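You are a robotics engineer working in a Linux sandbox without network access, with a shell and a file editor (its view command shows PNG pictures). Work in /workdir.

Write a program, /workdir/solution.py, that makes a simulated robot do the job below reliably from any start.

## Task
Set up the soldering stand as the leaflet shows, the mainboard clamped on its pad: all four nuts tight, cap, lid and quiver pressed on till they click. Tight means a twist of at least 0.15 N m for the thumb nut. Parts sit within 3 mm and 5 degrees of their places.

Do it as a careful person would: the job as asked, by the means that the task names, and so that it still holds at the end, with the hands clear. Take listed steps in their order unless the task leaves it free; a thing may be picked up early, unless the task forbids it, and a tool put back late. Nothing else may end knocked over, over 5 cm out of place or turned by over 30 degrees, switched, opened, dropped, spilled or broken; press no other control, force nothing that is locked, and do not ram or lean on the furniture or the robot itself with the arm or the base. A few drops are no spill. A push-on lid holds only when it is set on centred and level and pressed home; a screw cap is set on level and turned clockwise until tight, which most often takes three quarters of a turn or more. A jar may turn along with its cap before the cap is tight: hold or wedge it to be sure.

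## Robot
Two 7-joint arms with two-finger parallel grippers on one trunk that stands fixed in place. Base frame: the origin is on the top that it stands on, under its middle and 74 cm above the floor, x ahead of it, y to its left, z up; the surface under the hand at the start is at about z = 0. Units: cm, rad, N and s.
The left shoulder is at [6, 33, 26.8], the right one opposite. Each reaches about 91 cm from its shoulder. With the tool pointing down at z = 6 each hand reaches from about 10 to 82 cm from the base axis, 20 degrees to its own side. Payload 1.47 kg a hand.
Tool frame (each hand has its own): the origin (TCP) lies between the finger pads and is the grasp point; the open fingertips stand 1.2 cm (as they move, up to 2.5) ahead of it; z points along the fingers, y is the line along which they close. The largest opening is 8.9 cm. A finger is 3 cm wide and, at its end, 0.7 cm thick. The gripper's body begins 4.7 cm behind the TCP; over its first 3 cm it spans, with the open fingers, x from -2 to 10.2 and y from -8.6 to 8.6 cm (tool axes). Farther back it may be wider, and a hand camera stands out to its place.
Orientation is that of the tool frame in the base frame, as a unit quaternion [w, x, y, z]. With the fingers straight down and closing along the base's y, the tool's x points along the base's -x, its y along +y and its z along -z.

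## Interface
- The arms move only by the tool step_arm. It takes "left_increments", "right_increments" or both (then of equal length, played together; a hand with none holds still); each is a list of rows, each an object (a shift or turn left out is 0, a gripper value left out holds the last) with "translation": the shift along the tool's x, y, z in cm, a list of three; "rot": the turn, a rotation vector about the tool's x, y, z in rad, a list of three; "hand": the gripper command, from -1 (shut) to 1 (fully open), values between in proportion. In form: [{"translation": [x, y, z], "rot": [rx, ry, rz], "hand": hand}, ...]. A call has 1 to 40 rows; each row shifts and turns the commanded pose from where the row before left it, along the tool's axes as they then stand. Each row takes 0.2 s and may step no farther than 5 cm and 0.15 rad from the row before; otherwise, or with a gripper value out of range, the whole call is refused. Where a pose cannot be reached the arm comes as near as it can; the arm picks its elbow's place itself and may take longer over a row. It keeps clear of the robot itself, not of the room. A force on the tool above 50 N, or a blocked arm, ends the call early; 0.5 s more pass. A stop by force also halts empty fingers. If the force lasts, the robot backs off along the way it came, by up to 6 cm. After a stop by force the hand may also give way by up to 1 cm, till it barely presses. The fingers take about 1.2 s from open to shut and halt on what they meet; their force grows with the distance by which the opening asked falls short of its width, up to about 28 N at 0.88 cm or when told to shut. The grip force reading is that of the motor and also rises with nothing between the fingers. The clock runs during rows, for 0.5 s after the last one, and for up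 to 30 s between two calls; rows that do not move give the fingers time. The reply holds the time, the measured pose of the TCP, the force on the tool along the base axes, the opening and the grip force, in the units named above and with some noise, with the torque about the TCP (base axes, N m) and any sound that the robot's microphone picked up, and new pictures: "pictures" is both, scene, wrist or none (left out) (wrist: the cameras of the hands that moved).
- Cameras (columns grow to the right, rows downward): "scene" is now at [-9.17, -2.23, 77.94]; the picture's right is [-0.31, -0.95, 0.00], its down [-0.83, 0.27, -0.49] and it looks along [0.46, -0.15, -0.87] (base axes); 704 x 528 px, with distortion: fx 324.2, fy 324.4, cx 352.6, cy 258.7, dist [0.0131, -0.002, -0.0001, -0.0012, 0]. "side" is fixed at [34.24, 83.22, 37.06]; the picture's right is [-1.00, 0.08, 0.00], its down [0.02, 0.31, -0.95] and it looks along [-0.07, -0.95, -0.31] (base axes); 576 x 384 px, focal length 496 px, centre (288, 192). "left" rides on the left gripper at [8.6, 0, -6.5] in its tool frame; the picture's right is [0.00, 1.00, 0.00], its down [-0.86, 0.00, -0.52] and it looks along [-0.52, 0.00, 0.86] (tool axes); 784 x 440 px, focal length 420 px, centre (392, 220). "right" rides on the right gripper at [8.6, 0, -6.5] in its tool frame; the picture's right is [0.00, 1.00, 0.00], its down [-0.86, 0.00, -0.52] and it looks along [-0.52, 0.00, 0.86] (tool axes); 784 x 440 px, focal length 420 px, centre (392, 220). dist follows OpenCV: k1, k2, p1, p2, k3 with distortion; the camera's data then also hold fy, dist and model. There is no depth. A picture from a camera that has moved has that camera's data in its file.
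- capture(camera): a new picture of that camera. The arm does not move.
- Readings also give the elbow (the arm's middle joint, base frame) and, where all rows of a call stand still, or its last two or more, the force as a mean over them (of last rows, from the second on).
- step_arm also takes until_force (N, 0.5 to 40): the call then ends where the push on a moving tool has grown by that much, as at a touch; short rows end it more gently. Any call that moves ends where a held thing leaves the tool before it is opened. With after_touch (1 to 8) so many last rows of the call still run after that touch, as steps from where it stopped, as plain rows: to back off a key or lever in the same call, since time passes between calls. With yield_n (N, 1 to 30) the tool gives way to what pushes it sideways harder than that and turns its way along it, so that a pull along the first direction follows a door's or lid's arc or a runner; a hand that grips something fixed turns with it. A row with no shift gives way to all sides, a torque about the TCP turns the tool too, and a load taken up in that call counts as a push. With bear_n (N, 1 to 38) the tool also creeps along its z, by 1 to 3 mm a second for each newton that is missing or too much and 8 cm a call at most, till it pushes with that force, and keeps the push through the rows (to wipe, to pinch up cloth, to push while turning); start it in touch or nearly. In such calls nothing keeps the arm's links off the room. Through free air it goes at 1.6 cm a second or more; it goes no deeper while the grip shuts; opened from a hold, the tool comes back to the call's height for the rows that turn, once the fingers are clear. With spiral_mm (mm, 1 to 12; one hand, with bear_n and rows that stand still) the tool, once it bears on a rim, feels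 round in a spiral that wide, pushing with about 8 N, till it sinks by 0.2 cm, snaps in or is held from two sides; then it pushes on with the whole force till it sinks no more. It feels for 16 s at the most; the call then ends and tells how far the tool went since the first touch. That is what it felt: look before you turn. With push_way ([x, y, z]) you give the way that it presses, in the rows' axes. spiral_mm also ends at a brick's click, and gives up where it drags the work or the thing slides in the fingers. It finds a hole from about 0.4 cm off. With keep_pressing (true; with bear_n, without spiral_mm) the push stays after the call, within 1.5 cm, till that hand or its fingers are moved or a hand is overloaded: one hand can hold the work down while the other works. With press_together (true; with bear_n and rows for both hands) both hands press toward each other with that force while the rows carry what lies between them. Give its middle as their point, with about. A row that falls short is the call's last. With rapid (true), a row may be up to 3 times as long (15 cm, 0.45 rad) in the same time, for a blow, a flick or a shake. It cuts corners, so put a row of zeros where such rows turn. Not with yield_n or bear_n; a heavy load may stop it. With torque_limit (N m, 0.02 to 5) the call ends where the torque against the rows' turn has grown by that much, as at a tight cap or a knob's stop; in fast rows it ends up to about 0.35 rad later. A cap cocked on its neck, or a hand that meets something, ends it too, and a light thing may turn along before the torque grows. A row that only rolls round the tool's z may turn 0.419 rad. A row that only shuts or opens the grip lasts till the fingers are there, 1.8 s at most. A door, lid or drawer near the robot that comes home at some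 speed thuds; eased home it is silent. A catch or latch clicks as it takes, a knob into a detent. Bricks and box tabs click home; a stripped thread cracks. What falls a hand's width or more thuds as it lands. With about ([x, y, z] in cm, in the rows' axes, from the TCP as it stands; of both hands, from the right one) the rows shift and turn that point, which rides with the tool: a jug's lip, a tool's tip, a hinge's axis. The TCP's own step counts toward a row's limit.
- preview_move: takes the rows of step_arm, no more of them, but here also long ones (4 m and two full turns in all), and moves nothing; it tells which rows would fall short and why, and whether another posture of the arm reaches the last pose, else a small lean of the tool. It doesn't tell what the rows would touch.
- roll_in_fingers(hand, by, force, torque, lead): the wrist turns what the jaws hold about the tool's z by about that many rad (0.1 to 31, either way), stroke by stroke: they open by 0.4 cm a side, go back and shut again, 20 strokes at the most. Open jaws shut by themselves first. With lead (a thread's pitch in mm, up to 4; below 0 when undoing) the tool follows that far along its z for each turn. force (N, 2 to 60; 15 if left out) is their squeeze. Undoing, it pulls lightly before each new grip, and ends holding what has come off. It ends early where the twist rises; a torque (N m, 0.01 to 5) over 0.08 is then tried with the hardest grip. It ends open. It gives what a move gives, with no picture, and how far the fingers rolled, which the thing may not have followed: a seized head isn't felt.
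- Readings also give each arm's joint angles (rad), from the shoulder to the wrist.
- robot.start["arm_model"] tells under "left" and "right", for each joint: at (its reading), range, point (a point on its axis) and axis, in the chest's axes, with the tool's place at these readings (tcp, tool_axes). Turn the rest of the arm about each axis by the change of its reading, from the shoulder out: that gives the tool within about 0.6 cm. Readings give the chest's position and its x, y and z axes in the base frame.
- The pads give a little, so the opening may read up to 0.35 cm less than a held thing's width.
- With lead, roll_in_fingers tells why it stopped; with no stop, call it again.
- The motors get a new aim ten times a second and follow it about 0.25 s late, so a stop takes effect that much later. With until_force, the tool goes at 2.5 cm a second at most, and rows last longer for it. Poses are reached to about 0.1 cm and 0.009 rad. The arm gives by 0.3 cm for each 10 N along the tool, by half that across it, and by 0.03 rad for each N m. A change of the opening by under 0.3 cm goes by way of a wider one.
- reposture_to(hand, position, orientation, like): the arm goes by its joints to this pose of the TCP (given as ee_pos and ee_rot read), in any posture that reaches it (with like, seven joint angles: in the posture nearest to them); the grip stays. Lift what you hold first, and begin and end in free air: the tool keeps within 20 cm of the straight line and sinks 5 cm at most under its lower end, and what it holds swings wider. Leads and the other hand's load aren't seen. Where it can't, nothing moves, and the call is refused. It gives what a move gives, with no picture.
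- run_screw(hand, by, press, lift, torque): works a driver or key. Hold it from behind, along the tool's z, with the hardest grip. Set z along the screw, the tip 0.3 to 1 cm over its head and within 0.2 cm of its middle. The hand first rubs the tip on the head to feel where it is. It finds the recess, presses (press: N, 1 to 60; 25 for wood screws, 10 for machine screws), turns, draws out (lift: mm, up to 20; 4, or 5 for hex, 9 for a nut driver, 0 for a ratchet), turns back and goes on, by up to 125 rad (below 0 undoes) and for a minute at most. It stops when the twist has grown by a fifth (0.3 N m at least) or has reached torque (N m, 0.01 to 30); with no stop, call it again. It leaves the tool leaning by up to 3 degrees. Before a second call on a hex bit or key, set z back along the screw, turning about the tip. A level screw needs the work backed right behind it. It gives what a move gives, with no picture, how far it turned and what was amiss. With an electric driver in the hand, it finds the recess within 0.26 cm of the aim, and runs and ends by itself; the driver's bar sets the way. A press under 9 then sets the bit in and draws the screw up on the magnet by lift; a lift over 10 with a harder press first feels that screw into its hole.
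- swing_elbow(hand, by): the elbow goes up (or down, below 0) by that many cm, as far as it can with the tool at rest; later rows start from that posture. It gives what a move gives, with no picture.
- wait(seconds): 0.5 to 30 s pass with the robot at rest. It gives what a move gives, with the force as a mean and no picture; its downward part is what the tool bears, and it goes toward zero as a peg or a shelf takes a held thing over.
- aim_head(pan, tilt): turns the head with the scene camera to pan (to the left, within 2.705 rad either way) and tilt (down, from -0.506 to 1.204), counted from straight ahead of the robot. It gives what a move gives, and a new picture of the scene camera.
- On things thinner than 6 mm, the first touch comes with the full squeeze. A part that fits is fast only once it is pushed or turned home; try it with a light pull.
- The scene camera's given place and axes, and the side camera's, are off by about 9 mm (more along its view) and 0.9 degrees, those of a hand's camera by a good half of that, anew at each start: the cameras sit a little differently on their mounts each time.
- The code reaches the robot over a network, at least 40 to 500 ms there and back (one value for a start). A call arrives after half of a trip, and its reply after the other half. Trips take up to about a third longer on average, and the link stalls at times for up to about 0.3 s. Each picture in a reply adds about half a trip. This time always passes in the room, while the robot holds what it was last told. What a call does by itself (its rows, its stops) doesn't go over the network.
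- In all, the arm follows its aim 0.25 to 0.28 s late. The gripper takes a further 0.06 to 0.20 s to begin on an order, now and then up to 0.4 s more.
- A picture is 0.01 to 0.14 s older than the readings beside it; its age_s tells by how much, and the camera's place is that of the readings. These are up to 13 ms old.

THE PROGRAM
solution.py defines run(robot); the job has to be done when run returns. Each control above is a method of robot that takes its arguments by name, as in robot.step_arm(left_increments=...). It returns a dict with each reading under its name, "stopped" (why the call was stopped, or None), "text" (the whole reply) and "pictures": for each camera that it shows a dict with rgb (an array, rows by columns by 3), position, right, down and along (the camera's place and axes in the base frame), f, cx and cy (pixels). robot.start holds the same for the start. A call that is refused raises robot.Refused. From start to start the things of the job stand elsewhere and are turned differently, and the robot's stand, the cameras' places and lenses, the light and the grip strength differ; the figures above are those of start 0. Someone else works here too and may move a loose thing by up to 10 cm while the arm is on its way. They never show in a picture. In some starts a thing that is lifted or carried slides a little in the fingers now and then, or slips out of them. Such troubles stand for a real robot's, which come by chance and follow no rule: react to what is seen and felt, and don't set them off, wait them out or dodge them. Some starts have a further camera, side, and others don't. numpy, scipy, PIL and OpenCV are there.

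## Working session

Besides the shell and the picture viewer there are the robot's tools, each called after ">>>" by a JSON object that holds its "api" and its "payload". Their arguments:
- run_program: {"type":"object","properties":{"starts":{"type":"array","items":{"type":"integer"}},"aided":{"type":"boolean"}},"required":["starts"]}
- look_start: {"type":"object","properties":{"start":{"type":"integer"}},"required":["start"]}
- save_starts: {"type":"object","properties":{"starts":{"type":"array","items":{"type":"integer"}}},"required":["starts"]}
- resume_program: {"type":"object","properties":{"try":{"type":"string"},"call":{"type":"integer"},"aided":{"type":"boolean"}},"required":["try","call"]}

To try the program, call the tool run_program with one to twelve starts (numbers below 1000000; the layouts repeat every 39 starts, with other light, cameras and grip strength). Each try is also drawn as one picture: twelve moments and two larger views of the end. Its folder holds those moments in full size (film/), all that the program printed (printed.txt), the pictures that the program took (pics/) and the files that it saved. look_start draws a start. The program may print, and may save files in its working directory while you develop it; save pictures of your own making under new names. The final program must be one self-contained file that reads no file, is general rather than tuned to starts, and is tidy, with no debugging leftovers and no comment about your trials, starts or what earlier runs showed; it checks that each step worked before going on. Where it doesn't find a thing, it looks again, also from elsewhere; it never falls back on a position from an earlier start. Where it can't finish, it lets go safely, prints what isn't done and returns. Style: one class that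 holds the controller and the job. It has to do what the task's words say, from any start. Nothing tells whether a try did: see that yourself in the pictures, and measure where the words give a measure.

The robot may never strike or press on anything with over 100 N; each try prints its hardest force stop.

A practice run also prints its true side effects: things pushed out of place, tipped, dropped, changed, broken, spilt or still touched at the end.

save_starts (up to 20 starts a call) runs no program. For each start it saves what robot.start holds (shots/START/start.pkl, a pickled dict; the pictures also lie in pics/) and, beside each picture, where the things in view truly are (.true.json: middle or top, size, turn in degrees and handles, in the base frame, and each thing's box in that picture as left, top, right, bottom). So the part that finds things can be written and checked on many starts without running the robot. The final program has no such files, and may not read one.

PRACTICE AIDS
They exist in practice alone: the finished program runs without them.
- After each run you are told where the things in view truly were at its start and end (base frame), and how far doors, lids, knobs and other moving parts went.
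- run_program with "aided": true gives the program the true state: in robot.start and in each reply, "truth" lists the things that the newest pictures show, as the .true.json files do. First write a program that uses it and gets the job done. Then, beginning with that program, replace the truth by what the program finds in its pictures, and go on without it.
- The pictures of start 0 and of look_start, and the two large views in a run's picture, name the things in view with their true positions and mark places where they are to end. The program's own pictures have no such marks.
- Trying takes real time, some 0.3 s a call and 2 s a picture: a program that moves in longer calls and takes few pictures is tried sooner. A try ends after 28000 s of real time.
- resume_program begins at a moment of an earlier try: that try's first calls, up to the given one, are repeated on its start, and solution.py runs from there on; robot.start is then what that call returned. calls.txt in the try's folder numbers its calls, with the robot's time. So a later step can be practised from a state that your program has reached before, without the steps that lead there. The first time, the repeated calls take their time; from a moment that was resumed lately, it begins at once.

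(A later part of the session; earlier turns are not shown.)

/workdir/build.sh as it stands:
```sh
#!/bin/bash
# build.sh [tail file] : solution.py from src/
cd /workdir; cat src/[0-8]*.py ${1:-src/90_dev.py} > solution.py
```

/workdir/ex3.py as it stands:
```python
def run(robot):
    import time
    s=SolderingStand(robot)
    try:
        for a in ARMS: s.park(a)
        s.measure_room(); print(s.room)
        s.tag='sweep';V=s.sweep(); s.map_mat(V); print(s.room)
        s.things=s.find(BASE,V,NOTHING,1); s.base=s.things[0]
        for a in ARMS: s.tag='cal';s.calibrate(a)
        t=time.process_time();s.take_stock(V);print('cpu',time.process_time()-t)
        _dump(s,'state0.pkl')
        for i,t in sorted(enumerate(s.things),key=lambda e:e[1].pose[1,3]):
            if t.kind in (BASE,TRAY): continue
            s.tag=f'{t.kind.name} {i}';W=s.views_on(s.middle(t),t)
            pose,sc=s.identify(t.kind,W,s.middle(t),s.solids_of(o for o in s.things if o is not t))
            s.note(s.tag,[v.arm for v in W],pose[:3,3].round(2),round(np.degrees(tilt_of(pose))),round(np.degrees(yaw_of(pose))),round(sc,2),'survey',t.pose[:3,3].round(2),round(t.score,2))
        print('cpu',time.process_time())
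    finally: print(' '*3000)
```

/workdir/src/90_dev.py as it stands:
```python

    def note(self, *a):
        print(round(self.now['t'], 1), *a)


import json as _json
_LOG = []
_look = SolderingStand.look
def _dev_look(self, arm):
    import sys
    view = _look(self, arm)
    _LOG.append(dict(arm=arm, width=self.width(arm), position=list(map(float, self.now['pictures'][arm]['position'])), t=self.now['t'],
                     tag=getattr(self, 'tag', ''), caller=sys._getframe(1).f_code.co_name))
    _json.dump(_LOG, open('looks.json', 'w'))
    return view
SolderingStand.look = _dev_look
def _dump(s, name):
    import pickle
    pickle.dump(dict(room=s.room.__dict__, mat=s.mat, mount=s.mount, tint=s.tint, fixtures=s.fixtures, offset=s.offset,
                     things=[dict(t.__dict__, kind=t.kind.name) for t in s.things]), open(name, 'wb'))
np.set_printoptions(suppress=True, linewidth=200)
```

>>> {"api": "run_program", "payload": {"starts": [21]}}

```text
start 21: the program ran to its end; ended at 365 s after 162 calls; force stops 0; side effects: none; picture: runs/009_start21/film.png
truly, at the start (base frame, cm): soldering stand base middle [31.9, 8.1, 2.4], turned 91.0 degrees; small heat pad middle [21.5, 45.2, 0.9], turned -10.0 degrees; customer mainboard middle [27.6, 30.7, 1.5], turned -90.0 degrees; black spacer middle [45.9, 14.6, 0.5], turned -39.0 degrees; black spacer middle [20.7, 37.0, 0.5], turned 21.0 degrees; black spacer middle [5.1, 19.1, 0.5], turned -8.0 degrees; black spacer middle [13.3, 13.6, 0.5], turned -18.0 degrees; clamp bar middle [44.2, 35.5, 1.6], turned 0.0 degrees; clamp bar middle [48.8, 35.5, 1.6], turned 0.0 degrees; large solder reel middle [45.3, -2.6, 1.4], turned 75.0 degrees; sealed rosin tin middle [52.5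, -17.4, 0.9], turned 89.0 degrees; brass wool pot middle [29.7, -14.8, 1.9], turned 119.0 degrees; tip wiper middle [34.9, -37.5, 0.7], turned -77.0 degrees; cordless iron middle [34.2, -28.7, 2.1], turned -88.0 degrees; thumb nut middle [30.4, 47.8, 0.7], turned 179.0 degrees; thumb nut middle [34.6, 27.1, 1.2], turned 71.0 degrees
truly, at the end (base frame, cm): soldering stand base middle [31.9, 8.1, 2.4], turned 91.0 degrees; small heat pad middle [21.5, 45.2, 0.9], turned -10.0 degrees; customer mainboard middle [27.6, 30.7, 1.5], turned -90.0 degrees; black spacer middle [45.9, 14.6, 0.5], turned -39.0 degrees; black spacer middle [20.7, 37.0, 0.5], turned 21.0 degrees; black spacer middle [5.1, 19.1, 0.5], turned -8.0 degrees; black spacer middle [13.3, 13.6, 0.5], turned -18.0 degrees; clamp bar middle [44.2, 35.5, 1.6], turned 0.0 degrees; clamp bar middle [48.8, 35.5, 1.6], turned 0.0 degrees; large solder reel middle [45.3, -2.6, 1.4], turned 75.0 degrees; sealed rosin tin middle [52.5, -17.4, 0.9], turned 89.0 degrees; brass wool pot middle [29.7, -14.8, 1.9], turned 119.0 degrees; tip wiper middle [34.9, -37.5, 0.7], turned -77.0 degrees; cordless iron middle [34.2, -28.7, 2.1], turned -88.0 degrees; thumb nut middle [30.4, 47.8, 0.7], turned 179.0 degrees; thumb nut middle [34.6, 27.1, 1.2], turned 71.0 degrees
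```

```bash
cd /workdir
grep -v "     " runs/009_start21/printed.txt | sed 's/np.float64//g' | cut -c1-220
```

```text
namespace(back=(76.5), right=(-55.0), easels=[((55.0), (-13.0), (30.5)), ((55.0), (71.5), (109.5))])
namespace(back=(74.5), right=(-54.0), easels=[((53.5), (-13.0), (28.5)), ((55.0), (71.5), (109.5))])
61.2 calibration [(0.86), (0.82), (0.83), (0.84), (0.86), (0.86)]
61.2 left mount [-0.34  0.37 -0.28] [ 0.0029  0.0059 -0.0013] base [31.917  7.996  0.027] [-0.002  -0.0013  1.5946] 0.84
84.8 calibration [(0.76), (0.79), (0.81), (0.84), (0.82), (0.81)]
84.8 right mount [-0.55  0.1  -0.19] [ 0.0071 -0.0042 -0.005 ] base [31.903  8.059  0.019] [-0.0023 -0.0016  1.5934] 0.81
cpu 22.437081091
117.1 wiper 5 ['right', 'right'] [ 34.92 -37.6   -0.13] 1 103 0.87 survey [ 34.77 -37.63  -0.01] 0.93
129.5 iron 6 ['right', 'right'] [ 34.38 -28.72   2.07] 0 2 0.75 survey [ 34.11 -28.75   2.11] 0.62
143.8 quiver 22 ['left', 'left'] [ 18.97 -27.92   1.33] 78 -118 0.65 survey [ 19.09 -27.82   1.55] 0.64
160.4 cap 13 ['right', 'right'] [ 56.73 -27.58  -0.12] 1 -2 0.84 survey [ 56.71 -27.56   0.23] 0.9
175.2 tin 7 ['right', 'right'] [ 52.63 -17.42   0.04] 3 -2 0.8 survey [ 52.68 -17.47   0.05] 0.87
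191.1 pot 8 ['left', 'left'] [ 29.7  -14.87   0.52] 0 -20 0.88 survey [ 29.66 -14.82   0.61] 0.92
205.5 reel 4 ['right', 'right'] [45.28 -2.67  0.1 ] 1 -1 0.9 survey [45.31 -2.68  0.15] 0.91
217.3 lid 12 ['right', 'right'] [16.05  2.57 -0.07] 1 -2 0.69 survey [16.18  2.52  0.22] 0.78
224.0 refused it found no way there; nothing moved
232.8 spacer 19 ['right', 'left'] [13.31 13.57  0.15] 1 -32 0.73 survey [13.36 13.43  0.14] 0.86
243.0 spacer 21 ['left', 'left'] [45.97 14.43  0.16] 0 -23 0.81 survey [45.98 14.47  0.13] 0.82
247.6 refused it found no way there; nothing moved
263.1 spacer 18 ['right', 'left'] [ 5.11 19.06 -0.01] 2 0 0.72 survey [ 5.12 18.94  0.08] 0.88
273.9 mainboard 9 ['left', 'left'] [27.58 30.6   1.45] 1 -91 0.79 survey [27.57 30.57  1.51] 0.8
285.1 nut 17 ['left', 'left'] [23.25 32.12  1.18] 85 90 0.47 survey [24.54 31.94  0.72] 0.5
297.3 bar 10 ['left', 'left'] [44.21 35.42  1.3 ] 1 0 0.85 survey [44.26 35.42  1.34] 0.89
309.0 bar 11 ['left', 'left'] [48.8  35.43  1.29] 3 0 0.9 survey [48.9  35.43  1.3 ] 0.89
320.6 nut 15 ['left', 'left'] [34.16 35.48  0.55] 1 -19 0.88 survey [34.22 35.48  0.62] 0.87
332.5 spacer 20 ['left', 'left'] [20.75 36.96  0.17] 1 38 0.79 survey [20.79 36.81  0.06] 0.84
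343.1 pad 3 ['left', 'left'] [21.5  45.09  0.39] 5 170 0.94 survey [21.63 45.06  0.34] 0.92
352.6 nut 14 ['left', 'left'] [30.44 47.68  0.08] 2 -20 0.88 survey [30.31 47.7   0.05] 0.88
365.1 nut 16 ['left', 'left'] [28.81 52.74  0.02] 2 1 0.87 survey [28.66 52.67  0.13] 0.87
cpu 34.222565935
```

```bash
cd /workdir && ls -la . src tools runs && cat build.sh
```

```text
.:
total 124
drwxr-xr-x  9 agent agent  4096 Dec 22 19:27 .
drwxr-xr-x 22 root  root   4096 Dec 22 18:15 ..
-rwxr-xr-x  1 agent agent   124 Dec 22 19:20 build.sh
-rw-r--r--  1 agent agent  2236 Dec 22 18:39 ex1.py
-rw-r--r--  1 agent agent   939 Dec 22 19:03 ex2.py
-rw-r--r--  1 agent agent   978 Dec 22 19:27 ex3.py
-rw-r--r--  1 agent agent  1875 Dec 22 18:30 lib0.py
drwxr-xr-x  2 agent agent  4096 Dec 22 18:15 pics
drwxr-xr-x 20 agent agent  4096 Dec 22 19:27 runs
drwxr-xr-x 42 agent agent  4096 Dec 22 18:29 shots
-rw-r--r--  1 agent agent 59934 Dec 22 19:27 solution.py
drwxr-xr-x  2 agent agent  4096 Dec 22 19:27 src
drwxr-xr-x  3 agent agent  4096 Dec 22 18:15 start0
drwxr-xr-x  2 agent agent  4096 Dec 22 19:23 tools
drwxr-xr-x  2 agent agent  4096 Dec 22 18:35 view

runs:
total 80
drwxr-xr-x 20 agent agent 4096 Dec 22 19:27 .
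drwxr-xr-x  9 agent agent 4096 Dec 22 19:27 ..
drwxr-xr-x  3 agent agent 4096 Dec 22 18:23 002_start1
drwxr-xr-x  4 agent agent 4096 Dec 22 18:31 004_start0
drwxr-xr-x  4 agent agent 4096 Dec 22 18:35 005_start1
drwxr-xr-x  4 agent agent 4096 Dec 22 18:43 006_start1
drwxr-xr-x  4 agent agent 4096 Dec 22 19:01 007_start8
drwxr-xr-x  4 agent agent 4096 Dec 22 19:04 008_start13
drwxr-xr-x  4 agent agent 4096 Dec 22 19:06 008_start15
drwxr-xr-x  4 agent agent 4096 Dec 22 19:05 008_start20
drwxr-xr-x  4 agent agent 4096 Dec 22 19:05 008_start21
drwxr-xr-x  4 agent agent 4096 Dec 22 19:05 008_start25
drwxr-xr-x  4 agent agent 4096 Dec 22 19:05 008_start27
drwxr-xr-x  4 agent agent 4096 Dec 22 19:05 008_start28
drwxr-xr-x  4 agent agent 4096 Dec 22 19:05 008_start29
drwxr-xr-x  4 agent agent 4096 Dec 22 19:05 008_start30
drwxr-xr-x  4 agent agent 4096 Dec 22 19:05 008_start32
drwxr-xr-x  4 agent agent 4096 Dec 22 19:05 008_start7
drwxr-xr-x  4 agent agent 4096 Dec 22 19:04 008_start8
drwxr-xr-x  4 agent agent 4096 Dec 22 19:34 009_start21

src:
total 76
drwxr-xr-x 2 agent agent  4096 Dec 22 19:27 .
drwxr-xr-x 9 agent agent  4096 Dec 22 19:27 ..
-rw-r--r-- 1 agent agent  3466 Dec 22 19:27 00_head.py
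-rw-r--r-- 1 agent agent 12999 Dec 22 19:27 10_parts.py
-rw-r--r-- 1 agent agent 16231 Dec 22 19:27 20_motion.py
-rw-r--r-- 1 agent agent 18669 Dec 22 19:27 30_vision.py
-rw-r--r-- 1 agent agent  6760 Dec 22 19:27 40_survey.py
-rw-r--r-- 1 agent agent   831 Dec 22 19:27 90_dev.py

tools:
total 104
drwxr-xr-x 2 agent agent 4096 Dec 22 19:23 .
drwxr-xr-x 9 agent agent 4096 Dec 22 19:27 ..
-rw-r--r-- 1 agent agent  765 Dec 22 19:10 col.py
-rw-r--r-- 1 agent agent 1620 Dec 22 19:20 col2.py
-rw-r--r-- 1 agent agent 7538 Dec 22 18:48 fit0.py
-rw-r--r-- 1 agent agent 1127 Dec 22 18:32 geo.py
-rw-r--r-- 1 agent agent  553 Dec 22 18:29 lst.py
-rw-r--r-- 1 agent agent  243 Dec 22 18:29 lst2.py
-rw-r--r-- 1 agent agent 1541 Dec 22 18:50 m2.py
-rw-r--r-- 1 agent agent 1648 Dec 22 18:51 m3.py
-rw-r--r-- 1 agent agent 1604 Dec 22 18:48 m_base.py
-rw-r--r-- 1 agent agent 1229 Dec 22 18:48 m_base2.py
-rw-r--r-- 1 agent agent 3384 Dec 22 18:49 m_parts.py
-rw-r--r-- 1 agent agent  927 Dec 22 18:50 m_parts_lib.py
-rw-r--r-- 1 agent agent  634 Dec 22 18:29 mont.py
-rw-r--r-- 1 agent agent  836 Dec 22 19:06 ortho.py
-rw-r--r-- 1 agent agent  986 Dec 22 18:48 qbase.pkl
-rw-r--r-- 1 agent agent 1103 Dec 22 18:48 qbase2.pkl
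-rw-r--r-- 1 agent agent 1042 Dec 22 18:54 room0.py
-rw-r--r-- 1 agent agent  608 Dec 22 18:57 t_ik.py
-rw-r--r-- 1 agent agent  837 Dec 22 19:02 t_ik2.py
-rw-r--r-- 1 agent agent  730 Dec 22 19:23 t_q.py
-rw-r--r-- 1 agent agent 1006 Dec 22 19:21 t_surv.py
-rw-r--r-- 1 agent agent 1506 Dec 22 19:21 vis.py
-rw-r--r-- 1 agent agent  473 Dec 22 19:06 z1.py
#!/bin/bash
# build.sh [tail file] : solution.py from src/
cd /workdir; cat src/[0-8]*.py ${1:-src/90_dev.py} > solution.py
```

```bash
cd /workdir && cat src/00_head.py src/10_parts.py
```

```text
"""Set up the soldering stand as its leaflet shows.

The head camera measures the room; the hand cameras find the parts by colour
and fit solid models to their edges.  Lengths are cm, angles rad, forces N, and
poses are 4 x 4 matrices in the robot's base frame unless said otherwise.
"""
from collections import namedtuple
from types import SimpleNamespace

import cv2
import numpy as np
from scipy import ndimage
from scipy.spatial.transform import Rotation

ARMS = ("left", "right")
UP = np.array([0.0, 0.0, 1.0])


def frame(position=(0, 0, 0), turn=(0, 0, 0)):
    """Pose from a position and a rotation vector."""
    pose = np.eye(4)
    pose[:3, :3] = cv2.Rodrigues(np.array(turn, float))[0]
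    pose[:3, 3] = position
    return pose


def inverse(pose):
    out = np.eye(4)
    out[:3, :3] = pose[:3, :3].T
    out[:3, 3] = -pose[:3, :3].T @ pose[:3, 3]
    return out


def carry(pose, points):
    return np.asarray(points, float) @ pose[:3, :3].T + pose[:3, 3]


def shifted(pose, shift):
    return frame(shift) @ pose


def turn_of(pose):
    return Rotation.from_matrix(pose[:3, :3]).as_rotvec()


def unit(vector):
    return vector / (np.linalg.norm(vector, axis=-1, keepdims=True) + 1e-12)


def wrap(angle):
    return (angle + np.pi) % (2 * np.pi) - np.pi


def tilt_of(pose):
    return np.arccos(np.clip(pose[2, 2], -1, 1))


def yaw_of(pose):
    return np.arctan2(pose[1, 0] - pose[0, 1], pose[0, 0] + pose[1, 1])


def hand_down(position, yaw, lean=0.0):
    """Tool pose with the fingers down; a positive lean lifts the camera's side."""
    return frame(position, (0, 0, yaw)) @ frame(turn=(0, np.pi + lean, 0))


def fingertip(width):
    """How far the fingertips stand ahead of the TCP at this opening."""
    return np.sqrt(5.5 ** 2 - (width / 2 - 0.8) ** 2) - 2.98


# ---------------------------------------------------------------- the robot

OPEN = 8.88
CAMERA_LEAN = np.arctan2(0.5167, 0.8562)
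CAMERA_MOUNT = (frame((8.62, 0, -6.55), (0, -CAMERA_LEAN, 0))
                @ frame(turn=(0, 0, np.pi / 2)))
TRAVEL_HEIGHT = 14.0
REST = (0.0, -0.5, 0.0, 1.65, 0.0, 2.0)
SWIVELS = (0.0, 0.5, -0.5, 1.0, -1.0)

# Balls (x, y, z, radius) that cover the links.  Those of the arm are given by
# link for the upright arm, from the shoulder; those of the hand in tool axes.
LINK_BALLS = {
    2: [(0, 0, 12, 7.5), (0, 0, 21, 7.0)],
    3: [(5.25, 0, 29.3, 9.5)],
    4: [(-1, 0, 37, 7.5), (-2.5, 0, 46, 5.5), (-2.5, 0, 55, 6.0)],
    5: [(-2.5, 0, 63.6, 7.5)],
    6: [(-10.1, 0, 64, 5.5), (-10.1, 0, 71, 4.5)],
}
HAND_BALLS = np.array([
    (0, 0, -13, 4.3), (0, 0, -8.5, 3.8), (0, 6.3, -6, 2.4), (0, -6.3, -6, 2.4),
    (0, 3.5, -7.5, 2.5), (0, -3.5, -7.5, 2.5), (8.6, 0, -7, 2.5), (5.5, 0, -10, 2.5),
    (0, 4.5, -2.5, 1.8), (0, -4.5, -2.5, 1.8)], float)
# Upright capsules (from, to, radius): the two arm bases and the head's column.
COLUMNS = [((6, 33, 0), (6, 33, 20), 5.3), ((6, 33, 24), (6, 33, 27), 7.5),
           ((6, -33, 0), (6, -33, 20), 5.3), ((6, -33, 24), (6, -33, 27), 7.5),
           ((0, 0, 0), (0, 0, 8), 7.0), ((0, 0, 10), (-14, 0, 75), 3.5)]
# An easel leans back by this much for each cm of its height.
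EASEL_SLOPE, EASEL_HEIGHT = 0.46, 32.0

BENCH_WIDTH = 116.0
SURE_ENOUGH = 0.4
# A model is compared with a picture on so many cells each way, and slid across it by so many.
CELLS, SLIDE = 20, 9
FLOOR = np.stack(np.meshgrid(np.arange(-8, 100, 0.5), np.arange(-110, 110, 0.5), [0.0], indexing="ij"), -1)[:, :, 0]

# ------------------------------------------------------------- solid models

SOLID = np.dtype([("pose", float, (4, 4)), ("height", float), ("round", bool), ("half", float, 2),
                  ("hole", float, 2), ("paint", "U6"), ("skip", "U5"), ("shade", float, 2)])
NOTHING = np.zeros(0, SOLID)


def solid(x, y, bottom, top, half, hole=0.0, paint="", skip="", shade=0, pose=np.eye(4)):
    """An upright tube (half is a radius) or box (half is a pair), maybe with a hole through it.

    skip names the edges that do not show: T, B and S for top, bottom and sides,
    t and b for those of the hole.  shade is 1 where the solid is lighter than what
    is around it and -1 where it is darker; a second figure tells the same of its hole.
    """
    return np.array([(pose @ frame((x, y, bottom)), top - bottom, np.ndim(half) == 0,
                      half, hole, paint, skip, shade)], SOLID)


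def placed(solids, pose):
    out = solids.copy()
    out["pose"] = pose @ solids["pose"]
    return out


def joined(groups):
    return np.concatenate([NOTHING, *groups])


def ray_hits(solids, eye, rays, shrink=0.0):
    """How far along each ray each solid is met (solids by rays); inf for a miss."""
    turns = solids["pose"][:, :3, :3]
    start = (eye - solids["pose"][:, None, :3, 3]) @ turns
    (x, y, z), (u, v, w) = np.moveaxis(start, -1, 0), np.moveaxis(rays @ turns + 1e-9, -1, 0)
    flat = u * u + v * v
    nearest = -(x * u + y * v) / flat

    def span(half):
        a, b = half[:, :1], half[:, 1:]
        square = nearest ** 2 - (x * x + y * y - a * a) / flat
        chord = np.sign(square) * np.sqrt(np.abs(square))
        across, along = np.abs(a / u), np.abs(b / v)
        return (np.where(solids["round"][:, None], nearest - chord, np.maximum(-x / u - across, -y / v - along)),
                np.where(solids["round"][:, None], nearest + chord, np.minimum(across - x / u, along - y / v)))

    low, high = (shrink - z) / w, (solids["height"][:, None] - shrink - z) / w
    enter, leave = span(solids["half"] - shrink)
    enter, leave = np.maximum(enter, np.minimum(low, high)), np.minimum(leave, np.maximum(low, high))
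    opens, closes = span(solids["hole"] + shrink)
    enter = np.where((solids["hole"][:, :1] > 0) & (opens <= enter) & (enter < closes), closes, enter)
    return np.where((enter < leave) & (leave > 0), enter, np.inf)


def distance_to(solids, points):
    """Signed distance of each point from the nearest of the solids."""
    local = (points.reshape(-1, 3) - solids["pose"][:, None, :3, 3]) @ solids["pose"][:, :3, :3]
    x, y, z = np.abs(np.moveaxis(local, -1, 0) - np.outer(UP, solids["height"] / 2)[..., None])

    def corner(a, b):
        return np.hypot(np.maximum(a, 0), np.maximum(b, 0)) + np.minimum(np.maximum(a, b), 0)

    side = np.where(solids["round"][:, None], np.hypot(x, y) - solids["half"][:, :1],
                    corner(x - solids["half"][:, :1], y - solids["half"][:, 1:]))
    return corner(side, z - solids["height"][:, None] / 2).min(0, initial=99.0).reshape(points.shape[:-1])


def rims(solids, spacing, every=False):
    """Points on the edges of solids, each with its edge's way and its way to the darker side."""
    found = [np.zeros((0, 3, 3))]
    for one in solids:
        for half, names, darker in zip((one["half"], one["hole"]), ("TB", "tb"), one["shade"] * [1, -1]):
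            if half[0] == 0:
                continue
            if one["round"]:
                count = int(np.clip(2 * np.pi * half[0] / spacing, 12, 48))
                angles = 2 * np.pi * np.arange(count) / count
                out = np.c_[np.cos(angles), np.sin(angles), 0 * angles]
                ring = out * half[0]
            else:
                reach = 1.0 if every else 0.85
                sides = [(way, share) for way in ((1, 0), (0, 1), (-1, 0), (0, -1)) for share in
                         np.linspace(-reach, reach, int(np.clip(2 * half[abs(way[0])] / spacing, 4, 30)))]
                out = np.array([(a, b, 0) for (a, b), _ in sides], float)
                ring = np.array([(a - b * s, b + a * s, 0) for (a, b), s in sides]) * [*half, 0]
            for name, level in zip(names, (one["height"], 0)):
                if every or name not in one["skip"]:
                    rows = np.stack([ring + level * UP, np.cross(UP, out), out * darker], 1)
                    found.append(carry_edges(one["pose"], rows))
    return np.concatenate(found)


def flanks(solids, eye, spacing):
    """As rims, for the upright edges and the outlines of tubes as seen from the eye."""
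    found = [np.zeros((0, 3, 3))]
    for one in solids:
        if "S" in one["skip"] or one["height"] < 0.8:
            continue
        x, y, _ = carry(inverse(one["pose"]), eye)
        if one["round"]:
            angles = np.arctan2(y, x) + np.arccos(min(1.0, one["half"][0] / np.hypot(x, y))) * np.array([-1, 1])
            feet = np.c_[np.cos(angles), np.sin(angles), 0 * angles] * one["half"][0]
        else:
            feet = np.array([(1, 1, 0), (-1, 1, 0), (-1, -1, 0), (1, -1, 0)]) * [*one["half"], 0]
        levels = one["height"] * np.linspace(0.12, 0.88, int(np.clip(one["height"] / spacing, 3, 30)))
        rows = np.zeros((len(levels), len(feet), 3, 3))
        rows[:, :, 0] = feet + levels[:, None, None] * UP
        rows[:, :, 1], rows[:, :, 2] = UP, unit(feet) * one["shade"][0] * one["round"]
        found.append(carry_edges(one["pose"], rows.reshape(-1, 3, 3)))
    return np.concatenate(found)


def carry_edges(pose, edges):
    out = edges @ pose[:3, :3].T
    out[:, 0] += pose[:3, 3]
    return out


def fingers(width, margin=0.0):
    """The fingers at an opening, in tool axes."""
    tip = fingertip(width)
    return joined(solid(0, side * (width + thick) / 2, -5.0, end + margin, (1.5 + margin, thick / 2 + margin))
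                  for side in (-1, 1) for thick, end in ((0.7, tip), (1.3, tip - 2.2)))


def hand_points(width):
    """Points on the fingers' ends and on the underside of the gripper's body, in tool axes."""
    tip = fingertip(width)
    ends = [(x, side * (width / 2 + out), tip - back) for x in np.linspace(-1.5, 1.5, 5) for side in (-1, 1)
            for back, thick in ((0, 0.7), (1.1, 0.7), (2.2, 1.25), (4.0, 1.4)) for out in (0, thick)]
    body = [(x, y, -4.7) for x in (-2, 0, 2) for y in np.linspace(-1, 1, 9) * (4.5 + width / 2.2)]
    body += [(x, y, -4.7) for x in (4, 6, 8, 10.2) for y in (-2.5, 0, 2.5)]
    body += [(x, y, z) for x in (-4.3, 4.3) for y in (-2, 0, 2) for z in (-11, -14)]
    return np.array(ends + body, float)


# ---------------------------------------------------------------- the things

# A colour is told by its logarithms, counted from the mat's: red and blue against
# green, cool (blue against red), light, and glint (light against its surroundings).
SOFTNESS = dict(red=0.06, blue=0.06, cool=0.04, light=0.2, glint=0.2)
PAINTS = {
    "mat": [dict(red=(-0.1, 0.09), blue=(-0.12, 0.1), light=(-0.8, 0.5))],
    "white": [dict(red=(0.11, 0.36), blue=(-0.05, 0.24), light=(0.25, 9))],
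    "slate": [dict(red=(0.07, 0.3), blue=(0.08, 0.35), cool=(-0.05, 0.2), light=(-0.8, 0.5))],
    "grey": [dict(red=(0.09, 0.26), cool=(-0.1, 0.1), light=(-0.25, 0.5))],
    "black": [dict(red=(-0.1, 0.45), blue=(-0.22, 0.3), light=(-9, -0.7)),
              dict(red=(0.1, 0.3), blue=(0.06, 0.25), light=(-9, -0.25))],
    "board": [dict(red=(-2, 0.6), blue=(0.08, 2), cool=(-0.09, 2), light=(-9, 0.4)), dict(light=(-9, -0.4))],
    "red": [dict(red=(0.7, 9), blue=(-0.5, 0.3))],
    "orange": [dict(red=(0.38, 9), blue=(-9, -0.08))],
    "gold": [dict(red=(0.25, 0.7), blue=(-9, -0.22)), dict(red=(0.11, 0.4), blue=(-9, 0.16), light=(0.45, 9), glint=(0.55, 9))],
    "yellow": [dict(red=(0.12, 0.43), blue=(-9, -0.55), light=(-0.4, 9))],
    "blue": [dict(red=(-9, 0.12), blue=(0.35, 9))],
    "green": [dict(red=(-9, -0.22), blue=(-9, -0.1))],
}
BASE_TOP = 1.0
STUDS = [(-1.5 + x, y) for x in (-2.8, 2.8) for y in (-4.0, 4.0)]
STUD_TOP = 3.25
SPINDLE, TIN_WELL, POT_WELL = (-11.04, 3.25), (-11.0, -3.8), (6.8, 3.4)
WIPER_WELL, QUIVER_WELL = (7.0, -4.0), (12.2, 3.0)
QUIVER_TUBE = frame((0, 0.585, 1.65), (np.radians(25), 0, 0))
ALONG_X = frame(turn=(0, np.pi / 2, 0))


def kind(name, solids, fold=0, count=1, tips=(), lies=0.25, **more):
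    """A kind of thing, made of solids in its own frame; the first bears the paint it is found by.

    fold is how often it looks the same in a turn about its z (0 if round), tips
    are the ways it may have tipped over, and lies is the height of what it lies on.
    """
    solids = joined(solids)
    hull = rims(solids, 0.4, every=True)[:, 0]
    middle = carry(solids["pose"][0], UP * solids["height"][0] / 2)
    size = np.linalg.norm(hull - middle, axis=1).max()
    spacing = np.clip(size / 12, 0.12, 0.55)
    rests = []
    for tip in [(0, 0, 0), *tips]:
        level = abs(np.sin(np.radians(np.hypot(*tip[:2])))) < 0.01
        for yaw in np.arange(0, 360 / max(fold, 1), 10 if fold else 360 if level else 24):
            rest = frame(turn=(0, 0, np.radians(yaw))) @ frame(turn=np.radians(tip))
            rests.append(shifted(rest, -UP * carry(rest, hull)[:, 2].min()))
    paints = [paint for paint in dict.fromkeys(solids["paint"]) if paint]
    return SimpleNamespace(name=name, solids=solids, paints=paints, fold=fold, count=count,
                           hull=hull, middle=middle, size=size, spacing=spacing, rests=rests, lies=lies,
                           rims=rims(solids, spacing), **more)


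def wall(place, height, half, thick):
    return solid(*place, BASE_TOP, BASE_TOP + height, half, np.subtract(half, thick), "slate", "BbS", 1)


BASE = kind("base", [
    solid(0, 0, 0, BASE_TOP, (14.5, 7), paint="slate", skip="S"),
    wall((-1.5, 0), 0.25, (4.46, 3.16), 0.16), wall(TIN_WELL, 0.48, 2.3, 0.23), wall(POT_WELL, 0.5, 2.8, 0.33),
    wall(WIPER_WELL, 0.46, (2.48, 1.88), 0.18), wall(QUIVER_WELL, 0.6, (1.71, 1.71), 0.25),
    solid(*SPINDLE, BASE_TOP, 4.05, 0.83, skip="B", shade=1), solid(*SPINDLE, 4.05, 4.8, 0.425, skip="B", shade=1),
    *[solid(*stud, BASE_TOP, STUD_TOP, 0.3, skip="BT", shade=1) for stud in STUDS]], fold=1, lies=0.0, area=410)
TRAY = kind("tray", [solid(0, 0, 0, 0.5, (14, 9.5), paint="white", skip="BS", shade=1)],
            fold=2, count=2, lies=0.0, area=480)
PAD = kind("pad", [
    solid(0, 0, 0, 0.75, (4.2, 2.9), paint="red", skip="BS"),
    *[solid(x, 0, 0.75, 1.0, (0.25, 1.96), paint="red", skip="TBS") for x in (-3.53, 3.53)],
    *[solid(x, y, 0.75, 1.0, (0.83, 0.18), paint="red", skip="TBS") for x in (-2.34, 2.34) for y in (-2.61, 2.61)]],
    fold=2, area=50)
BOARD = kind("mainboard", [
    solid(0, 0, -0.2, -0.05, (2.98, 2.07), paint="board", skip="BS", shade=-1),
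    solid(-0.13, -0.66, -0.05, 0.05, (0.4, 0.38), skip="BS", shade=1),
    solid(-0.6, 0.72, -0.05, 0.05, (0.55, 0.55), skip="BS"),
    solid(-1.92, 0.57, -0.05, 0.05, (0.66, 0.74), skip="BS")], fold=1, lies=1.3, area=24)
BAR = kind("bar", [
    solid(0, 0, 0, 0.5, (0.68, 5.0), paint="grey", skip="S"),
    *[solid(0, y, 0.48, 0.5, 0.38, skip="BS", shade=-1) for y in (-4, 4)]], fold=2, count=2, lies=1.3, area=14)
SPACER = kind("spacer", [solid(0, 0, 0, 1.05, 0.7, 0.34, "black", "b", (0, 1))],
              count=4, tips=[(45, 0, 0), (90, 0, 0)], area=1.8)
NUT = kind("nut", [solid(0, 0, 0.4, 1.3, 1.08, 0.31, "gold", "b", (0, 1)), solid(0, 0, 0, 0.4, 0.65, 0.31, "gold", "Tt")],
           count=4, tips=[(40, 0, 0), (90, 0, 0), (180, 0, 0)], area=3.8)
TIN = kind("tin", [solid(0, 0, 0, 1.7, 1.9, paint="orange"), solid(0, 0, 1.69, 1.71, 1.55, 0, "white", "BS", 1)],
           tips=[(90, 0, 0)], area=12)
REEL = kind("reel", [
    solid(0, 0, 2.55, 2.7, 2.62, 0.96, "blue", "bB"), solid(0, 0, 0, 0.15, 2.62, 0.96, "blue", "tbT"),
    solid(0, 0, 0.15, 2.55, 2.27, 0.96, skip="TBtb")], tips=[(90, 0, 0)], area=22)
CAP = kind("cap", [solid(0, 0, 0, 1.2, 1.28, paint="black")], tips=[(90, 0, 0)], area=5.8)
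WIPER = kind("wiper", [solid(0, 0, 0, 1.4, (2.2, 1.6), paint="yellow")], fold=2, area=15.5)
POT = kind("pot", [
    solid(0, 0, 1.9, 2.2, 1.9, paint="gold", skip="TBS"), solid(0, 0, 0, 2.1, 2.4, 1.93, skip="tb"),
    solid(0, 0, 2.1, 2.8, 2.16, 1.93, skip="Bb")], area=10)
LID = kind("lid", [solid(0, 0, 0.9, 1.1, 2.49, 1.35, "black", "BSb"),
                   solid(0, 0, 0, 1.1, 2.49, 2.2, "black", "Ttb")], tips=[(180, 0, 0)], area=19)
QUIVER = kind("quiver", [
    solid(0, 0, 0, 1.62, (1.37, 1.37), paint="black"),
    solid(0, 0, -0.4, 5.57, 0.95, 0.55, skip="Bb", pose=QUIVER_TUBE)], fold=1,
    tips=[(79, 0, 0), (-90, 0, 0), (0, 90, 0), (0, -90, 0)], area=4)
IRON = kind("iron", [
    solid(0, 0, -8.7, 3.55, 0.76, paint="green", pose=ALONG_X),
    solid(0, 0, 3.55, 8.4, 0.18, skip="TB", pose=ALONG_X)], fold=1, lies=1.35, area=18)
# The order in which they are looked for: what is found hides its own pixels from the later ones.
KINDS = [BASE, TRAY, PAD, REEL, WIPER, IRON, TIN, POT, BOARD, BAR, LID, CAP, NUT, SPACER, QUIVER]
```

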